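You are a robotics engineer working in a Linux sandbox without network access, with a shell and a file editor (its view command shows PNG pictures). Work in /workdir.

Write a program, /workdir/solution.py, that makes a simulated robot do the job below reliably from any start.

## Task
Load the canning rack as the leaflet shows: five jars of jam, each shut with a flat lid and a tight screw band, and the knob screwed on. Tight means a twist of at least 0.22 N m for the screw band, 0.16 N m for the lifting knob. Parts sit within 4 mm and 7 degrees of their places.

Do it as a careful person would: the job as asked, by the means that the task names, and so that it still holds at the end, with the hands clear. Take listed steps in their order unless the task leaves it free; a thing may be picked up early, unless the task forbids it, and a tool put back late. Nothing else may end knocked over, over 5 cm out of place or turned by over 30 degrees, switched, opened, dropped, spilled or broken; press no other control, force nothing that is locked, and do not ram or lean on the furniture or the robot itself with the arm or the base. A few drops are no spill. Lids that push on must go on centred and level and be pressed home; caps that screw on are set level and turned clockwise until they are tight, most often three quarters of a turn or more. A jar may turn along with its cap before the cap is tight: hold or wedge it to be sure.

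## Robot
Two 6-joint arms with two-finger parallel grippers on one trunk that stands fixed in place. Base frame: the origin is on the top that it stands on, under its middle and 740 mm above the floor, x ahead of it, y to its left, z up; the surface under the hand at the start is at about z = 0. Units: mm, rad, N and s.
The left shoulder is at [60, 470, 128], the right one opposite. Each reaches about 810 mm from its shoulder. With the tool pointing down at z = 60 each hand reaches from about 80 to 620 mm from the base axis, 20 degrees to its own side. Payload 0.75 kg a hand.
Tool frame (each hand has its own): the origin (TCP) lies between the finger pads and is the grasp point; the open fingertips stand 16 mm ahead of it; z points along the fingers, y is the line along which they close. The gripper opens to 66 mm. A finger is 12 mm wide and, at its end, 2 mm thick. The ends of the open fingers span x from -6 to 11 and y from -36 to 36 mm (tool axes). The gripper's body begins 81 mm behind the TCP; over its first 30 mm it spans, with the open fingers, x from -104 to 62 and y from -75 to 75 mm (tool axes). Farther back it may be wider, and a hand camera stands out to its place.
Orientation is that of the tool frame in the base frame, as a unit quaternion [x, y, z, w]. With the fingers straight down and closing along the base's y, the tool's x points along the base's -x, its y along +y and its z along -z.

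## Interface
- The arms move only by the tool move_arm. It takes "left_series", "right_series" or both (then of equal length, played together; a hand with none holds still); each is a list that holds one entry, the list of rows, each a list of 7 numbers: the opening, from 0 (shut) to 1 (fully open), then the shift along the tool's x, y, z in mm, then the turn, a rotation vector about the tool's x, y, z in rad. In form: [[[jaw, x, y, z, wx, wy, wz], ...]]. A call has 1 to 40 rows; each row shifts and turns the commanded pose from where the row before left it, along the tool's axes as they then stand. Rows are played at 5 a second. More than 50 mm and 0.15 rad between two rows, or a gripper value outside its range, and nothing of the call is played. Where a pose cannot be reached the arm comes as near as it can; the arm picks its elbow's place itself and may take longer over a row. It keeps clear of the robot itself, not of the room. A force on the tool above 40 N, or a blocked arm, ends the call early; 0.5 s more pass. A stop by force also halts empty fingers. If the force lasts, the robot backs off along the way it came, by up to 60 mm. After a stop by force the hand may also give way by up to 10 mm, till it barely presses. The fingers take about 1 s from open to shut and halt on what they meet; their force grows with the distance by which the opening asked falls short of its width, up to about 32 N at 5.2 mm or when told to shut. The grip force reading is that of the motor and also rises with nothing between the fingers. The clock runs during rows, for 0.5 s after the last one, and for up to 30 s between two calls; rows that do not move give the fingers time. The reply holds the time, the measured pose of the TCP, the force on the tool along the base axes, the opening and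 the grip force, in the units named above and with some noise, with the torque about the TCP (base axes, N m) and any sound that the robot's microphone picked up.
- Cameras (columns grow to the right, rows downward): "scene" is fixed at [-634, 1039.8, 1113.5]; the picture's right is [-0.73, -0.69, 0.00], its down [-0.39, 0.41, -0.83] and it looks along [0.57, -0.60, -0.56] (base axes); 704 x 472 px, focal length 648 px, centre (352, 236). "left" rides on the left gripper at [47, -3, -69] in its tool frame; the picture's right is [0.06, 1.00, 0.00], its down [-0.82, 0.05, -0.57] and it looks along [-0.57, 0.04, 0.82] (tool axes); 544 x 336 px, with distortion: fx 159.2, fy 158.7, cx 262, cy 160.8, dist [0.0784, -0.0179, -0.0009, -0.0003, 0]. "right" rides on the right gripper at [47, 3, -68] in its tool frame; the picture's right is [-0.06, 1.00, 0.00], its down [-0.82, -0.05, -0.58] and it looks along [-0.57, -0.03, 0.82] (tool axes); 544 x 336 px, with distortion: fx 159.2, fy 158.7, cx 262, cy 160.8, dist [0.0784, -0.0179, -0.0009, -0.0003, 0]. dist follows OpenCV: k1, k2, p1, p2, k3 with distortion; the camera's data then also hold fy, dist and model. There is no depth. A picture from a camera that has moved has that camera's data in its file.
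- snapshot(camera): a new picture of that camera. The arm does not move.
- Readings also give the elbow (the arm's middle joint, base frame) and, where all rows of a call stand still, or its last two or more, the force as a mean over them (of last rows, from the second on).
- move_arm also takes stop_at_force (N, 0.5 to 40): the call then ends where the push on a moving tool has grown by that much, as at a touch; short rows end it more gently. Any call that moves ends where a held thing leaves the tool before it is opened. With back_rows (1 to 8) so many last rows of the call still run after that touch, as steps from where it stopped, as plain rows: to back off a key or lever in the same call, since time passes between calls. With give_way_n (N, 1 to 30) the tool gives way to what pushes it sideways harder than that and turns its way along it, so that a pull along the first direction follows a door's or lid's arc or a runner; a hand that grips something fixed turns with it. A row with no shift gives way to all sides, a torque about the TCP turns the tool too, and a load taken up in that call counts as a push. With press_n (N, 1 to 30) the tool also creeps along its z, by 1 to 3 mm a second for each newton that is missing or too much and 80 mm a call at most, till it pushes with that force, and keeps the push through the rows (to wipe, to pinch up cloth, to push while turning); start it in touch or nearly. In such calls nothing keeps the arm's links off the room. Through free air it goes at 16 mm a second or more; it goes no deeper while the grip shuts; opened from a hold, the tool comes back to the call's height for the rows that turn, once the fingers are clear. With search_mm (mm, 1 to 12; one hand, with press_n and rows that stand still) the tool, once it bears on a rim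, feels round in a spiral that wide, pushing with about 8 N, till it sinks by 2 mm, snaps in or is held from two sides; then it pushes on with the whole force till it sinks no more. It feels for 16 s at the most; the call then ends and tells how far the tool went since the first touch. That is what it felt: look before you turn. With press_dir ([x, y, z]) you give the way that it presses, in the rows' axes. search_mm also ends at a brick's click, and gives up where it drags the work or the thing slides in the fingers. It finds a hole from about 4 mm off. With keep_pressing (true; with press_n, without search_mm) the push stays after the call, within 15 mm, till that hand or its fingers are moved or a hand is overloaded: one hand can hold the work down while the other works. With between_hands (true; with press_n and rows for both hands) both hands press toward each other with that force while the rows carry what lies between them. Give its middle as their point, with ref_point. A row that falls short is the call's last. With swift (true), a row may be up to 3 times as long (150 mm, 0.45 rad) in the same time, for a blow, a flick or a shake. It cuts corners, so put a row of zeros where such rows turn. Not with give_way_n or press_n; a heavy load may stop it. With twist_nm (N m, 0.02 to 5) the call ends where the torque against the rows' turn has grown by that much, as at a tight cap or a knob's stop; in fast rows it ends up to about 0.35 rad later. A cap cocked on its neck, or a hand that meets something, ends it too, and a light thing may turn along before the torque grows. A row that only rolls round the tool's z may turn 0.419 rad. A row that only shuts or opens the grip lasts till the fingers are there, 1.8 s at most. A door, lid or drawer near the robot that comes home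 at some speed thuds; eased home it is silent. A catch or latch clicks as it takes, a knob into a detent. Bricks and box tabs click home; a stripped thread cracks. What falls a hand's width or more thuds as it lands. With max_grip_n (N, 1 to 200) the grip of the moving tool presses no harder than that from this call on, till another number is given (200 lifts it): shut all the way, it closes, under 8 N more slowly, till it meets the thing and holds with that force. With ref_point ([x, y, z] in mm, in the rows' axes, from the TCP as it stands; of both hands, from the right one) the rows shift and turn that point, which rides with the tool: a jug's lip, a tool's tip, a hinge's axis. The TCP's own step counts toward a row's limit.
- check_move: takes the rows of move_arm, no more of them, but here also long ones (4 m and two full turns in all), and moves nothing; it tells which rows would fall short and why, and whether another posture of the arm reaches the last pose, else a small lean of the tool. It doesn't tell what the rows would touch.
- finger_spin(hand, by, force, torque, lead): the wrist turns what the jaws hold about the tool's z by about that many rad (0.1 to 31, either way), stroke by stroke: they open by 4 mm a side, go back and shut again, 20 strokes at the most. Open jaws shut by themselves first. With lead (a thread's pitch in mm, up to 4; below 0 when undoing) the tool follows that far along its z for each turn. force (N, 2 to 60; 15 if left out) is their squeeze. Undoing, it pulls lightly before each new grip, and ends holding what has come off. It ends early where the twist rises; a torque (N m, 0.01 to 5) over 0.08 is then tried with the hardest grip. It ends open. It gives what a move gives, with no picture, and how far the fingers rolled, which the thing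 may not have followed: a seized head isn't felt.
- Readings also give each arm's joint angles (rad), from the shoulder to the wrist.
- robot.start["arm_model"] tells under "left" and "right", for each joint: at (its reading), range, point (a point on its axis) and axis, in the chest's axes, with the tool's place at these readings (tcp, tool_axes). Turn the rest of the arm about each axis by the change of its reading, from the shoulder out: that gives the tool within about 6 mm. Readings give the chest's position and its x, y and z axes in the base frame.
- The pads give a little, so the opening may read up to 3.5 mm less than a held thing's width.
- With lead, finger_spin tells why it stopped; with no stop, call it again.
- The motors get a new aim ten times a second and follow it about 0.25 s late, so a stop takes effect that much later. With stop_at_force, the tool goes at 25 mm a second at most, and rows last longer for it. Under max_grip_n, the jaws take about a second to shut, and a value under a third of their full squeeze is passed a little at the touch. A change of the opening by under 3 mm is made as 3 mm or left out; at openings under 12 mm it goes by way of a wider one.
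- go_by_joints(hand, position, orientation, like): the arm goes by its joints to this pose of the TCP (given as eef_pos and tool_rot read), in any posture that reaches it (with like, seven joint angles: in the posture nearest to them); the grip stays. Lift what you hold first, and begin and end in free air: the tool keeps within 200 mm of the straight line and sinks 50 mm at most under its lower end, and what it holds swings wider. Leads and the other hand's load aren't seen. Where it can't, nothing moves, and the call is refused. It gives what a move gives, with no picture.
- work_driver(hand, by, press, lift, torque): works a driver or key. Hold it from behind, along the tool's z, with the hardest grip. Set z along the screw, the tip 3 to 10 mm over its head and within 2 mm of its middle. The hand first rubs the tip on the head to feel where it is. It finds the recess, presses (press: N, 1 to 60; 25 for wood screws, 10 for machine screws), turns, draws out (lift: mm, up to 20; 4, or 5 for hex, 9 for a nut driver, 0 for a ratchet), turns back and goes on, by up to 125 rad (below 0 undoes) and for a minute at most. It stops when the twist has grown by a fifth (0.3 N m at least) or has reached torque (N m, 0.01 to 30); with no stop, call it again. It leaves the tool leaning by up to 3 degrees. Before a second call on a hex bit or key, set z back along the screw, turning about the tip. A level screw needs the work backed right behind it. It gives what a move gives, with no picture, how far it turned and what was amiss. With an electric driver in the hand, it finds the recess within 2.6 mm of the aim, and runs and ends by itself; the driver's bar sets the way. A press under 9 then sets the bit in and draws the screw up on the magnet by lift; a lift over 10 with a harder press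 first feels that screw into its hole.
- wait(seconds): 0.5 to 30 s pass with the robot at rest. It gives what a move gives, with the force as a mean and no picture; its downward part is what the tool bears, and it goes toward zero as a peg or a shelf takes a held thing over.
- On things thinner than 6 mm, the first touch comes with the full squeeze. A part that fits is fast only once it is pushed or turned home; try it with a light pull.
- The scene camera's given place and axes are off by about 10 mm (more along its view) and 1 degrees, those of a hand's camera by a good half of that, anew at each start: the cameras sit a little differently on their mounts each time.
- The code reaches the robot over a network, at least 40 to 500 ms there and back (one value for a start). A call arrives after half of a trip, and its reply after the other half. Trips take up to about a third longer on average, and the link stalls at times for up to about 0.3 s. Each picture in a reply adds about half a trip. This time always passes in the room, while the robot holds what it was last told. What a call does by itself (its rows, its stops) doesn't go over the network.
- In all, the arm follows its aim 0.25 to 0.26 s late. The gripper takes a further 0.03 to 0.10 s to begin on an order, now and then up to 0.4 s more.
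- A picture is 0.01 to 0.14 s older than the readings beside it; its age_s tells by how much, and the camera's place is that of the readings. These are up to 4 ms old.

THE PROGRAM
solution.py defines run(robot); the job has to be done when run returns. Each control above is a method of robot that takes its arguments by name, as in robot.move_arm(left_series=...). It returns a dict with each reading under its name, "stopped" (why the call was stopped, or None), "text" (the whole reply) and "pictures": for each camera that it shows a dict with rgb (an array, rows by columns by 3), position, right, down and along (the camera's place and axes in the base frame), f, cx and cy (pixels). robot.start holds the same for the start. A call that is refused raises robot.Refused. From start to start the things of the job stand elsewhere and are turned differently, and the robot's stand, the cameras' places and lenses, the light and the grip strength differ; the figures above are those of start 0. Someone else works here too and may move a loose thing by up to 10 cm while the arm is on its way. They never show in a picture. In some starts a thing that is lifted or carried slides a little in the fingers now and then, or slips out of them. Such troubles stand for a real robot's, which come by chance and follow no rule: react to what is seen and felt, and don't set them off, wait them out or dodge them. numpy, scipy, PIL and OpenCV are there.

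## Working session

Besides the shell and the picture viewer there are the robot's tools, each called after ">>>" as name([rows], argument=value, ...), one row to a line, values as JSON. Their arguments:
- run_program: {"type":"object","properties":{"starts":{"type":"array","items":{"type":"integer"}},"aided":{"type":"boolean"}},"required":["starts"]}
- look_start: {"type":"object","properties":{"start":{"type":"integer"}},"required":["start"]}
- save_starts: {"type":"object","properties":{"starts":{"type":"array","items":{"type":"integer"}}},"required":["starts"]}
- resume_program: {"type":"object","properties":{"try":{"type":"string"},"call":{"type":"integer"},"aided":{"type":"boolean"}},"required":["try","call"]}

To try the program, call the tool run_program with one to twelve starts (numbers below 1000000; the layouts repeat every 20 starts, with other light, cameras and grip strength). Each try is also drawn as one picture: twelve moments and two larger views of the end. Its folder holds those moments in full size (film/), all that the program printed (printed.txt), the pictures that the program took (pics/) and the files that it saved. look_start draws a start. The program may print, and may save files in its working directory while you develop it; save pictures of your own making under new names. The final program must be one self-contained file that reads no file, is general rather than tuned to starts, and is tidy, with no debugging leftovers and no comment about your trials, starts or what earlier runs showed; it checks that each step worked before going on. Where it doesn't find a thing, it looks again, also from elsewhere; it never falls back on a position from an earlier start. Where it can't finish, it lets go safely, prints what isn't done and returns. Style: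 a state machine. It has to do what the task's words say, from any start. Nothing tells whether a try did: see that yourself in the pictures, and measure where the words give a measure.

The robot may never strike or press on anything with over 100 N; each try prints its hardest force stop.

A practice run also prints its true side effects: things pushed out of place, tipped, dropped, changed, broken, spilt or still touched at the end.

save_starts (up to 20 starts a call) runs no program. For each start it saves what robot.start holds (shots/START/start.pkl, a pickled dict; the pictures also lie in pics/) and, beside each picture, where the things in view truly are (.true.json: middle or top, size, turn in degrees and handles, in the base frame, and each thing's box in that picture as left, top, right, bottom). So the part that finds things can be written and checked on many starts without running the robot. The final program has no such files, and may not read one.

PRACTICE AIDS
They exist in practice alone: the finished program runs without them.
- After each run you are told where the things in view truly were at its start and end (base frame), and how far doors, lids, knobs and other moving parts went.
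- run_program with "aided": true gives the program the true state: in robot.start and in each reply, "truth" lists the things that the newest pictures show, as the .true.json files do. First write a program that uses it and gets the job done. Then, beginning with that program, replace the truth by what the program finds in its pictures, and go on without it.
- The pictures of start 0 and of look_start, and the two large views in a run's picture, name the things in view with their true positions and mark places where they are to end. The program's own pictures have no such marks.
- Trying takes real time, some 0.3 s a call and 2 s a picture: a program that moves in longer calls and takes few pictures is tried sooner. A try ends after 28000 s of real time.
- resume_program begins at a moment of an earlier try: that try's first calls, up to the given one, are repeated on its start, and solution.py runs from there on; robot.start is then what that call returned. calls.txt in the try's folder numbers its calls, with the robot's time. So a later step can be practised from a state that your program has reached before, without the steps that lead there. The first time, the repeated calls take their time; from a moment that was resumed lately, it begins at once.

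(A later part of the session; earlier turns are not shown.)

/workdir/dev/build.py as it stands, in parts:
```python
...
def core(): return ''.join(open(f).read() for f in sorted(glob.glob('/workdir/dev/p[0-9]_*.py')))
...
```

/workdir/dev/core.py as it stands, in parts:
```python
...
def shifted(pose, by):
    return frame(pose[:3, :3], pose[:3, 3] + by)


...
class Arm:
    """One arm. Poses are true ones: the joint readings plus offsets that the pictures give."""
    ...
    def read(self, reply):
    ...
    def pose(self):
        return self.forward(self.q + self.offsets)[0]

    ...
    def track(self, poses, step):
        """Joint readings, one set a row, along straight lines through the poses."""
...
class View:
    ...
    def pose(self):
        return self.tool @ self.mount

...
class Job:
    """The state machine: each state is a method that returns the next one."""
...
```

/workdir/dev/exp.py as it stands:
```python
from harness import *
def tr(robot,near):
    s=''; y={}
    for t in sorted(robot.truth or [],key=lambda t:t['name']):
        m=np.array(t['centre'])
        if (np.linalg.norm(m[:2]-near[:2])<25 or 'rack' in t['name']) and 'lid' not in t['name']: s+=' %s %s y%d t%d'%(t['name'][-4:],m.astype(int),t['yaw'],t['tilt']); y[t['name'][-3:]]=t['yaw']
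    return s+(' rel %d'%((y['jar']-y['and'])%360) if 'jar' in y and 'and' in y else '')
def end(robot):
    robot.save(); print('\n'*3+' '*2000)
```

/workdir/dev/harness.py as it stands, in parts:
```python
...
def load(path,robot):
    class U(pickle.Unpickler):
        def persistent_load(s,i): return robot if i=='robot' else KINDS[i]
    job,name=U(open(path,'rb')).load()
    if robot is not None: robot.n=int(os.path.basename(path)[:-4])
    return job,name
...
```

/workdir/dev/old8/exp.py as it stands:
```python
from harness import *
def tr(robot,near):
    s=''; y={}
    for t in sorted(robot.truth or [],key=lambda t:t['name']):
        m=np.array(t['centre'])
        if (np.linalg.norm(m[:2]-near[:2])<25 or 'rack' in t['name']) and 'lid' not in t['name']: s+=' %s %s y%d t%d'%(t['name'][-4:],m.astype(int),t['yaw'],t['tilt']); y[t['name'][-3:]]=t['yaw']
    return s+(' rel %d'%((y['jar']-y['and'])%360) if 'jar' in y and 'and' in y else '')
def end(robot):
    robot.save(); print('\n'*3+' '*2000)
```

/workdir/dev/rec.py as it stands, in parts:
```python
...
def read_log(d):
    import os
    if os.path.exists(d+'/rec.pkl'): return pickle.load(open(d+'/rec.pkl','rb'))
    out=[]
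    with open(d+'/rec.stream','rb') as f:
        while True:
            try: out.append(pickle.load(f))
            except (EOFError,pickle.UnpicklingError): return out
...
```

```bash
cd /workdir/dev; cat > wants.py <<'E'
"""dev: wants.py RUNDIR ck [n_states]: replays states from a checkpoint of a (resumed) run, printing wanted and made joint moves"""
from calib import *
import core
d,n=sys.argv[1],int(sys.argv[2])
log=read_log('/workdir/runs/'+d); byn={k['n']:(nm,k,r) for nm,k,r in log[1:]}
class R2:
    Refused=RuntimeError
    def __init__(s,n): s.n=n; s.start=log[0][2]
    def __getattr__(s,name):
        def g(**k):
            s.n+=1; nm,kk,r=byn[s.n]; assert nm==name,(nm,name); return r
        return g
r=R2(n); job,name=load('/workdir/runs/'+d+'/ck/%03d.pkl'%n,r)
f=lambda v:' '.join('%5.1f'%(1e3*x) for x in v)
old=core.Arm.follow
def follow(self,track,free=True,settle=2):
    q0=self.q.copy()
    old(self,track,free,settle)
    print(r.n,'want',f(track[-1]-q0),'| got',f(self.q-q0),'| lag1',f(self.aim-self.q),self.pose[:3,3],self.reply[self.side+'_contact_force'])
core.Arm.follow=follow
if len(sys.argv)>3:
    real=Job.set_down; o=eval(sys.argv[3])
    Job.set_down=lambda s,h,seat,*a:(real(s,h,shifted(seat,o),*a),np.array([0,0,2.]))[1]
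getattr(job,name)()
E
python3 wants.py 031_start182 215 "[0,-5,2]" | cut -c1-200; grep -A3 "\[337\]" ../runs/031_start182/printed.txt | head; python3 - <<'E'
from rec import read_log
log=read_log('/workdir/runs/031_start182')
for nm,k,r in log[1:]:
    if k['n'] in (336,337,338,339): print(k['n'],nm,[x for x in k if 'series' in x],r['left_eef_pos'],r['right_eef_pos'],[l for l in r['text'].splitlines() if not l.startswith(('left','right','chest'))])
E
```

```text
    carry [ 63.  54.  65.  97. 107. 107. 108. 106. 109.] 0.0
216 want 466.6 647.1 -1219.3  14.2 602.4  -0.5 | got 473.7 642.6 -1209.2   8.7 597.1   2.1 | lag1   1.2  -5.4 -17.5   4.0   5.1  -2.9 [ 198.13 -103.14  118.28] [-3.9, 18.5, -4.1]
    held [ 0.7  0.2 13.3] [-0.27 -0.   -0.96] 0.83 was [ 1.1 -0.3 12.5] [-0.28 -0.01 -0.96] 49.0
    rack 24 [ 0.35 -2.13  1.89 -0.    0.    0.  ]
218 want  -4.8   0.9  23.8   5.0 -54.0  -1.1 | got  -9.6   5.1  17.8   7.4 -50.1  -2.4 | lag1  -1.6  -6.7  -0.1   3.0  -4.1  -2.3 [ 203.76 -107.75  111.84] [-0.3, -3.2, 4.0]
219 want   0.0   8.3   0.0  11.7   0.7  -0.0 | got   0.3   8.5   1.1  10.2   6.3  -1.6 | lag1  -1.9  -6.1  -2.1   3.5   3.5  -0.7 [ 201.32 -106.71  106.09] [-1.9, 6.5, 0.0]
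      inch [-0.27  1.42 -0.82]
220 want   0.0   2.7   0.0   0.5  -7.4   0.0 | got  -3.0   5.1  -0.1   6.5 -10.1  -1.7 | lag1   1.0  -6.4  -2.0   2.4  -3.1   1.0 [ 202.34 -108.37  103.7 ] [0.4, -2.0, 3.2]
      inch [ 0.68 -0.35 -1.19]
221 want   0.0   1.1   0.0   2.8   2.2   0.0 | got  -0.1  -0.1   3.9   2.3  -0.1   0.5 | lag1   1.1  -5.9  -5.9   3.4   4.6   0.5 [ 201.79 -107.67  102.38] [1.0, -4.1, 3.0]
      inch [ 0.08  0.41 -1.22]
222 want   0.0  10.3   0.0   0.9  -4.1   0.0 | got   0.3   7.8   0.6  -0.3  -4.8   0.0 | lag1   0.9  -3.7  -6.4   4.6  -2.8   0.4 [ 201.85 -108.25   97.81] [-0.8, 5.1, 0.5]
      down 5.6 [ 0.12 -0.11  6.9 ] [-0.8, 5.1, 0.5]
223 want   0.0   8.0   0.0   0.5  -1.2   0.0 | got   0.3   3.1   1.0   0.6 -10.6   0.1 | lag1   0.6  -1.3  -7.4   2.7   5.9   0.3 [ 202.05 -109.96   96.2 ] [0.2, -2.5, 3.7]
      down 2.2 [ 0.34 -1.94  5.31] [0.2, -2.5, 3.7]
225 want  -0.0  -4.9 -150.0  -1.7 154.8   5.4 | got  -1.7 -12.1 -141.1  -3.0 150.9   4.6 | lag1   2.6  -5.0 -17.3  -3.1   4.9   2.6 [ 203.81 -109.6   146.33] [-4.9, 20.0, -5.3]
[337] inspect lid 0 t=644
inspect: the left arm stopped on its way: it fell short
    TROUBLE
[338] recover lid 0 t=648
336 move_arm ['right_series'] [278.2, 381.5, 218.1] [268.0, -61.4, 85.3] ['time: 642.2']
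337 move_arm ['right_series'] [278.2, 381.5, 218.1] [267.5, -62.7, 148.6] ['time: 644.2']
338 move_arm ['left_series'] [323.5, 22.6, 153.0] [265.1, -63.0, 151.9] ['time: 648.0']
339 move_arm ['left_series'] [323.8, 22.3, 153.3] [265.3, -63.1, 152.3] ['time: 649.1']
```

```bash
cd /workdir/dev; cat > t1.py <<'E'
from calib import *
d='031_start182'
log=read_log('/workdir/runs/'+d); byn={k['n']:(nm,k,r) for nm,k,r in log[1:]}
for ck,n,after in ((215,217,225),(283,285,293)):
    job,_=load('/workdir/runs/'+d+'/ck/%03d.pkl'%after,None); h=job.left
    h.read(byn[n-1][2]); assert byn[n][0]=='snapshot'
    top=h.pose@h.held; rim=job.rim(job.slot,h)
    print('est lid top',top[:3,3],top[:3,2],'rim',rim[:3,3],'diff',top[:3,3]-rim[:3,3],'tcp',h.pose[:3,3])
    for t in byn[n][2]['truth']:
        if np.linalg.norm(np.array(t['centre'][:2])-top[:2,3])<30: print('   ',t['name'],t['centre'],t['tilt'],t.get('size'))
E
python3 t1.py
```

```text
est lid top [ 198.35 -105.57  105.95] [-0. -0.  1.] rim [ 201.62 -105.82   74.12] diff [-3.27  0.25 31.83] tcp [ 198.13 -103.14  118.28]
    flat lid [188.0, -103.0, 102.0] 2 [50.0, 50.0, 5.0]
    canning jar [191.0, -104.0, 39.0] 0 [55.0, 55.0, 66.0]
est lid top [271.42 -64.26 105.5 ] [ 0.   -0.01  1.  ] rim [273.42 -64.03  72.99] diff [-2.   -0.23 32.51] tcp [271.39 -63.03 117.05]
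    flat lid [261.0, -61.0, 103.0] 2 [50.0, 50.0, 5.0]
    canning jar [263.0, -61.0, 39.0] 0 [55.0, 55.0, 66.0]
```

```bash
cd /workdir && wc -l dev/p*.py dev/core.py && ls
```

```text
   111 dev/p1_base.py
   245 dev/p2_arm.py
   299 dev/p3_view.py
   268 dev/p4_things.py
   191 dev/p5_hand.py
   908 dev/p6_job.py
     7 dev/pics.py
  2022 dev/core.py
  4051 total
dev
pics
runs
shots
solution.py
start0
v
```

```bash
cd /workdir && cat dev/head.txt && cat dev/p1_base.py dev/p2_arm.py
```

```text
"""Loads the canning rack: five jars, a flat lid and a tight screw band on each, and the lifting knob.

The hand cameras first give their own places on the hands and the errors of the joint readings. The right
hand then carries the empty rack to where both arms reach it. Each thing is found, measured from close by,
taken, measured again in the fingers, set in and checked by a picture. One hand holds each jar while the
other twists its band tight. Job is the state machine; a step that did not work is undone and tried anew.
"""
from collections import Counter, namedtuple
from copy import copy
from functools import cached_property
from itertools import product

import cv2
import numpy as np
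from scipy import ndimage
from scipy.optimize import least_squares
from scipy.spatial import cKDTree
from scipy.spatial.transform import Rotation

# ---------------------------------------------------------------- geometry (mm, rad)

UP = np.array([0.0, 0.0, 1.0])


def unit(v):
    v = np.asarray(v, float)
    return v / (np.linalg.norm(v, axis=-1, keepdims=True) + 1e-12)


def rot(v):
    """The rotation matrix of a rotation vector."""
    return cv2.Rodrigues(np.asarray(v, float).reshape(3, 1))[0]


def rotvec(m):
    return Rotation.from_matrix(m).as_rotvec()


def frame(rotation=None, origin=(0.0, 0.0, 0.0)):
    pose = np.eye(4)
    if rotation is not None:
        pose[:3, :3] = rotation
    pose[:3, 3] = origin
    return pose


def inv(pose):
    return frame(pose[:3, :3].T, -pose[:3, :3].T @ pose[:3, 3])


def apply(pose, points):
    return np.asarray(points, float) @ pose[:3, :3].T + pose[:3, 3]


def shifted(pose, by):
    return frame(pose[:3, :3], pose[:3, 3] + by)


def raised(pose, by):
    return shifted(pose, UP * by)


def nudged(pose, x):
    """The pose shifted by x[:3] and turned about its own origin by x[3:], in the outer axes."""
    return frame(rot(x[3:]) @ pose[:3, :3], pose[:3, 3] + x[:3])


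def difference(pose, other):
    """The x for which nudged(other, x) is pose."""
    return np.r_[pose[:3, 3] - other[:3, 3], rotvec(pose[:3, :3] @ other[:3, :3].T)]


def swing(a, b):
    """The shortest rotation that takes direction a to direction b."""
    a, b = unit(a), unit(b)
    axis = np.cross(a, b)
    return rot(unit(axis) * np.arctan2(np.linalg.norm(axis), a @ b))


def angle(a, b):
    return float(np.arccos(np.clip(unit(a) @ unit(b), -1, 1)))


def apart(a, b):
    """The level distance between two poses."""
    return float(np.linalg.norm(a[:2, 3] - b[:2, 3]))


def upright(pose):
    return frame(swing(pose[:3, 2], UP) @ pose[:3, :3], pose[:3, 3])


def wrap(a):
    return (a + np.pi) % (2 * np.pi) - np.pi


def heading_of(v):
    return float(np.arctan2(v[1], v[0]))


def level(a):
    """The level unit vector of a heading."""
    return np.array([np.cos(a), np.sin(a), 0.0])


def hand_axes(heading, lean=0.0):
    """Tool axes with the fingers down, the camera facing the heading and the fingers leant toward it."""
    return rot(UP * heading) @ rot([0, -lean, 0]) @ np.diag([-1.0, 1.0, -1.0])


def reaching(axes, point, place):
    """The tool's pose with these axes that has its own point at the place."""
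    return frame(axes, place - axes @ point)


class Trouble(Exception):
    """A step did not work."""

# ---------------------------------------------------------------- the arms

JOINTS = [0, 1, 3, 4, 5, 6]
FULL_OPENING = 66.0
WEIGHTS = np.array([1, 1, 1, 200, 200, 200.0])
TRUST = np.array([0.004, 0.004, 0.004, 0.55, 0.55, 0.55])  # of the tool's readings, against those of the joints
STIFFNESS = np.array([43, 265, 227, 10.4, 37, 10.4])  # of the joints, N m per rad
FINE = [1, 3, 4]  # the shoulder, and the two joints that swing the fingers
ELBOW_ROOM = 45.0  # how far out beside its shoulder an elbow may go; there may be a wall


class Arm:
    """One arm. Poses are true ones: the joint readings plus offsets that the pictures give."""

    def __init__(self, robot, side):
        self.robot, self.side = robot, side
        model = robot.start["arm_model"][side]
        chest = np.array(robot.start["chest position"])
        self.rest = np.array(model["at"])[JOINTS]
        self.limits = np.array(model["range"])[JOINTS]
        self.pivots = np.array(model["point"])[JOINTS] + chest
        self.axes = unit(np.array(model["axis"])[JOINTS])
        self.tool = frame(rot(rotvec(np.array(model["tool_axes"]).T)), np.array(model["tcp"]) + chest)
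        self.shoulder = self.pivots[1]
        self.roll_sign = np.sign(self.axes[5] @ self.tool[:3, 2])
        self.offsets = np.zeros(6)
        self.jaw = 1.0
        self.read(robot.start)
        self.aim = self.q + self.lag(self.q).mean(0)

    # ---- kinematics

    def forward(self, q):
        """The tool's pose and Jacobian at these joint angles."""
        turn, shift = np.eye(3), np.zeros(3)
        axes, pivots = np.empty((6, 3)), np.empty((6, 3))
        for j in range(6):
            axes[j], pivots[j] = turn @ self.axes[j], turn @ self.pivots[j] + shift
            turn = turn @ rot(self.axes[j] * (q[j] - self.rest[j]))
            shift = pivots[j] - turn @ self.pivots[j]
        pose = frame(turn, shift) @ self.tool
        return pose, np.vstack([np.cross(axes, pose[:3, 3] - pivots).T, axes.T])

    def solve(self, pose, q):
        """The joint angles near q that give the pose, or None."""
        q = np.array(q, float)
        for _ in range(30):
            now, jacobian = self.forward(q)
            error = difference(pose, now) * WEIGHTS
            if np.linalg.norm(error) < 0.01:
                return q
            jacobian = jacobian * WEIGHTS[:, None]
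            step = np.linalg.solve(jacobian.T @ jacobian + 4 * np.eye(6), jacobian.T @ error)
            q += step * min(1.0, 0.4 / (np.abs(step).max() + 1e-9))
        return None

    def wrist(self, pose):
        """The wrist's place, from the shoulder."""
        return pose[:3, 3] - 200 * pose[:3, 2] - self.shoulder

    def elbow_out(self, q):
        """How far the elbow stands out beside the shoulder, where it leans back."""
        waist = rot(self.axes[0] * (q[0] - self.rest[0]))
        elbow = waist @ rot(self.axes[1] * (q[1] - self.rest[1])) @ (self.pivots[2] - self.shoulder)
        return elbow[1] * np.sign(self.shoulder[1]) if elbow[:2] @ (waist @ self.wrist(self.tool))[:2] < 0 else 0.0

    def allows(self, q, margin):
        return q is not None and bool((np.abs(q - self.offsets - self.limits.mean(1)) < np.ptp(self.limits, axis=1) / 2 - margin).all())

    def posture(self, pose, bend=1):
        """The elbow-up joint angles for a pose, with the wrist bent down (1) or up (-1); None if out of easy reach."""
        wrist = self.wrist(pose)
        if np.linalg.norm(wrist) > 590 or np.hypot(*wrist[:2]) < 135:
            return None
        q = self.rest * [0, 1, 1, 0, 1, 0]
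        q[0] = self.axes[0, 2] * wrap(heading_of(wrist) - heading_of(self.wrist(self.forward(q)[0])))
        q = self.solve(frame(hand_axes(heading_of(wrist)), self.shoulder + wrist - 200 * UP), q)
        if q is None or self.elbow_out(q) > ELBOW_ROOM:
            return None
        hanging, jacobian = self.forward(q)
        forearm = jacobian[3:, 3]
        was, now = unit(np.cross(forearm, hanging[:3, 2])), bend * unit(np.cross(forearm, pose[:3, 2]))
        q[3] += np.arctan2(np.cross(was, now) @ forearm, was @ now)
        q[4] = bend * angle(forearm, pose[:3, 2])
        q[5] = wrap(q[5] + self.roll_sign * difference(pose, self.forward(q)[0])[3:] @ pose[:3, 2])
        q = self.solve(pose, q)
        return q if self.allows(q, 0.08) else None

    def inched(self, q, point, place):
        """The joint angles that take a point of the tool to the place by the fine joints alone."""
        q = np.array(q)
        for _ in range(4):
            pose, jacobian = self.forward(q)
            slopes = jacobian[:3] + np.cross(jacobian[3:].T, pose[:3, :3] @ point).T
            q[FINE] += np.linalg.solve(slopes[:, FINE], place - apply(pose, point))
        return q

    def lag(self, q):
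        """How far each joint's aim lies from the joint while it moves up (row 0) or down (row 1)."""
        far = np.hypot(*self.wrist(self.forward(q)[0])[:2]) - 238
        return 1e-3 * np.array([[2.3, -0.7 - 0.018 * far, -1.0, 3.3, 4.3, 2.5],
                                [-2.3, -14.0 - 0.081 * far, -16.0, -3.3, -3.5, -2.5]])

    # ---- readings

    def read(self, reply):
        self.reply = reply
        q = np.array(reply[self.side + "_joint angles"])[JOINTS]
        told = frame(Rotation.from_quat(reply[self.side + "_tool_rot"]).as_matrix(), reply[self.side + "_eef_pos"])
        pose, jacobian = self.forward(q)
        weighted = jacobian.T * TRUST ** 2
        self.q = q + np.linalg.solve(weighted @ jacobian + np.eye(6), weighted @ difference(told, pose))
        self.width = float(reply[self.side + "_width"])
        self.twist = float(-told[:3, 2] @ reply[self.side + "_moment"])

    @property
    def pose(self):
        return self.forward(self.q + self.offsets)[0]

    # ---- rows

    def still(self, count):
        return [[self.jaw, 0, 0, 0, 0, 0, 0]] * count

    def steer(self, aim):
        """The rows that take the joints' aim there."""
        start, rows = self.forward(self.aim)[0], []
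        gap = difference(self.forward(aim)[0], start)
        count = int(max(1, np.ceil(np.linalg.norm(gap[:3]) / 49), np.ceil(np.linalg.norm(gap[3:]) / 0.148)))
        for i in range(count):
            leg = inv(nudged(start, gap * i / count)) @ nudged(start, gap * (i + 1) / count)
            rows.append([self.jaw, *leg[:3, 3], *rotvec(leg[:3, :3])])
        self.aim = aim
        return rows

    def roll(self, by, step=0.4):
        """The rows that turn the last joint alone, clockwise for the hand."""
        count = int(max(1, np.ceil(abs(by) / step)))
        self.aim = self.aim + [0, 0, 0, 0, 0, self.roll_sign * by]
        return [[self.jaw, 0, 0, 0, 0, 0, by / count]] * count

    def bear(self, weight):
        """The rows that make the tool, where it stands, press down with this force; 0 eases it."""
        yields = -self.forward(self.q + self.offsets)[1][2] * weight / 1000 / STIFFNESS
        up, down = self.lag(self.q)
        return self.steer(self.q + yields + (up + down) / 2 + np.clip(yields / 0.004, -1, 1) * (up - down) / 2)

    def play(self, rows, **options):
        """Plays the rows; tells whether the arm went all the way."""
        for first in range(0, len(rows), 40):
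            series = [[[float(v) for v in row] for row in rows[first:first + 40]]]
            self.read(self.robot.move_arm(**{self.side + "_series": series}, **options))
            stopped = self.reply["stopped"] or "out of reach" in self.reply["text"]
            if stopped:
                break
        if stopped or np.abs(self.aim - self.q).max() > 0.13:
            up, down = self.q + self.lag(self.q)
            self.aim = np.clip(self.q, down, up)
            return False
        return True

    def set_jaw(self, width, **options):
        self.jaw = float(np.clip(width / FULL_OPENING, 0, 1))
        self.play(self.still(3), **options)

    # ---- moves

    def track(self, poses, step):
        """Joint readings, one set a row, along straight lines through the poses."""
        q, here, track = self.q + self.offsets, self.pose, []
        room = max(ELBOW_ROOM + 6, self.elbow_out(q) + 1)
        for pose, stride in zip(poses, np.broadcast_to(step, len(poses))):
            gap = difference(pose, here)
            count = int(max(1, np.ceil(np.linalg.norm(gap[:3]) / stride), np.ceil(np.linalg.norm(gap[3:]) / 0.12)))
            for i in range(1, count + 1):
                q = self.solve(nudged(here, gap * i / count), q)
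                if not self.allows(q, 0) or self.elbow_out(q) > room:
                    raise Trouble(f"the {self.side} arm can't reach {np.round(pose[:3, 3])}")
                track.append(q - self.offsets)
            here = pose
        return track

    def follow(self, track, free=True, settle=2):
        """Through these joint readings, aiming each joint ahead by its sag and friction.

        In free air, what the joints then lag by corrects the aim, and a move that ends early is trouble.
        """
        rows, start, q, way = [], self.q, self.q, np.zeros(6)
        for goal in track:
            moves = np.abs(goal - q) > 5e-4
            way, q = np.where(moves, np.sign(goal - q), way), np.where(moves, goal, q)
            up, down = q + self.lag(q)
            rows += self.steer(np.where(way > 0, up, np.where(way < 0, down, np.clip(self.aim, down, up))))
        if not self.play(rows + self.still(settle)) and free:
            raise Trouble(f"the {self.side} arm stopped on its way: {self.reply['stopped'] or 'it fell short'}")
        if free and settle:
            up, down = self.q + self.lag(self.q)
            slid = (way != 0) & ((np.abs(self.q - start) > 8e-4) | ((q - self.q) * way > 0))
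            self.aim = np.where(slid, self.aim + 0.85 * (np.where(way > 0, up, down) - self.aim), self.aim)

    def move(self, *poses, step=30.0, free=True, settle=2):
        """Along straight lines through the poses."""
        self.follow(self.track(poses, step), free, settle)

    def inch(self, point, place, free=True):
        """Takes a point of the tool a short way down to the place. No big joint turns round, so friction spoils little."""
        start = apply(self.pose, point)
        shares = np.linspace(0, 1, int(np.linalg.norm(place - start) / 5) + 2)[1:]
        self.follow([self.inched(self.q + self.offsets, point, start + t * (place - start)) - self.offsets for t in shares], free)

    def way_to(self, pose, count):
        """So many poses on the way to a far one, by an even change of the joints."""
        start, goal = self.q + self.offsets, self.posture(pose)
        if goal is None:
            raise Trouble(f"the {self.side} arm can't reach {np.round(pose[:3, 3])}")
        return [self.forward(start + (goal - start) * t)[0] for t in np.linspace(0, 1, count + 1)[1:]]

    def travel(self, pose, step=45.0):
        """To a far pose in free air, at an even height."""
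        way = self.way_to(pose, 8)
        for stop, height in zip(way, np.linspace(self.pose[2, 3], pose[2, 3], 9)[1:]):
            stop[2, 3] = height
        gaps = [difference(b, a) for a, b in zip([self.pose] + way, way)]
        size = max(max(np.linalg.norm(g[:3]) / step, np.linalg.norm(g[3:]) / 0.12) for g in gaps)
        self.move(*(way if size > 0.6 else way[1::2] if size > 0.25 else way[-1:]), step=step)

    def swing_to(self, q):
        """By the joints to another posture, in free air."""
        if q is None:
            raise Trouble(f"the {self.side} arm has no posture for its next place")
        aim = q - self.offsets + self.lag(q).mean(0)
        pose = self.forward(aim)[0]
        self.read(self.robot.go_by_joints(hand=self.side, position=pose[:3, 3].tolist(), like=np.insert(aim, 2, 0).tolist(),
                                          orientation=Rotation.from_matrix(pose[:3, :3]).as_quat().tolist()))
        self.aim = aim
        if np.abs(aim - self.q).max() > 0.13:
            self.aim = self.q
            raise Trouble(f"the {self.side} arm didn't get into its posture")

    def settle_at(self, pose, within=0.7, step=15.0):
        """Moves to the pose and takes out what is left of the error."""
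        for _ in range(3):
            self.move(pose, step=step)
            if np.linalg.norm(difference(pose, self.pose) * [1, 1, 0.6, 60, 60, 30]) < within:
                break
```

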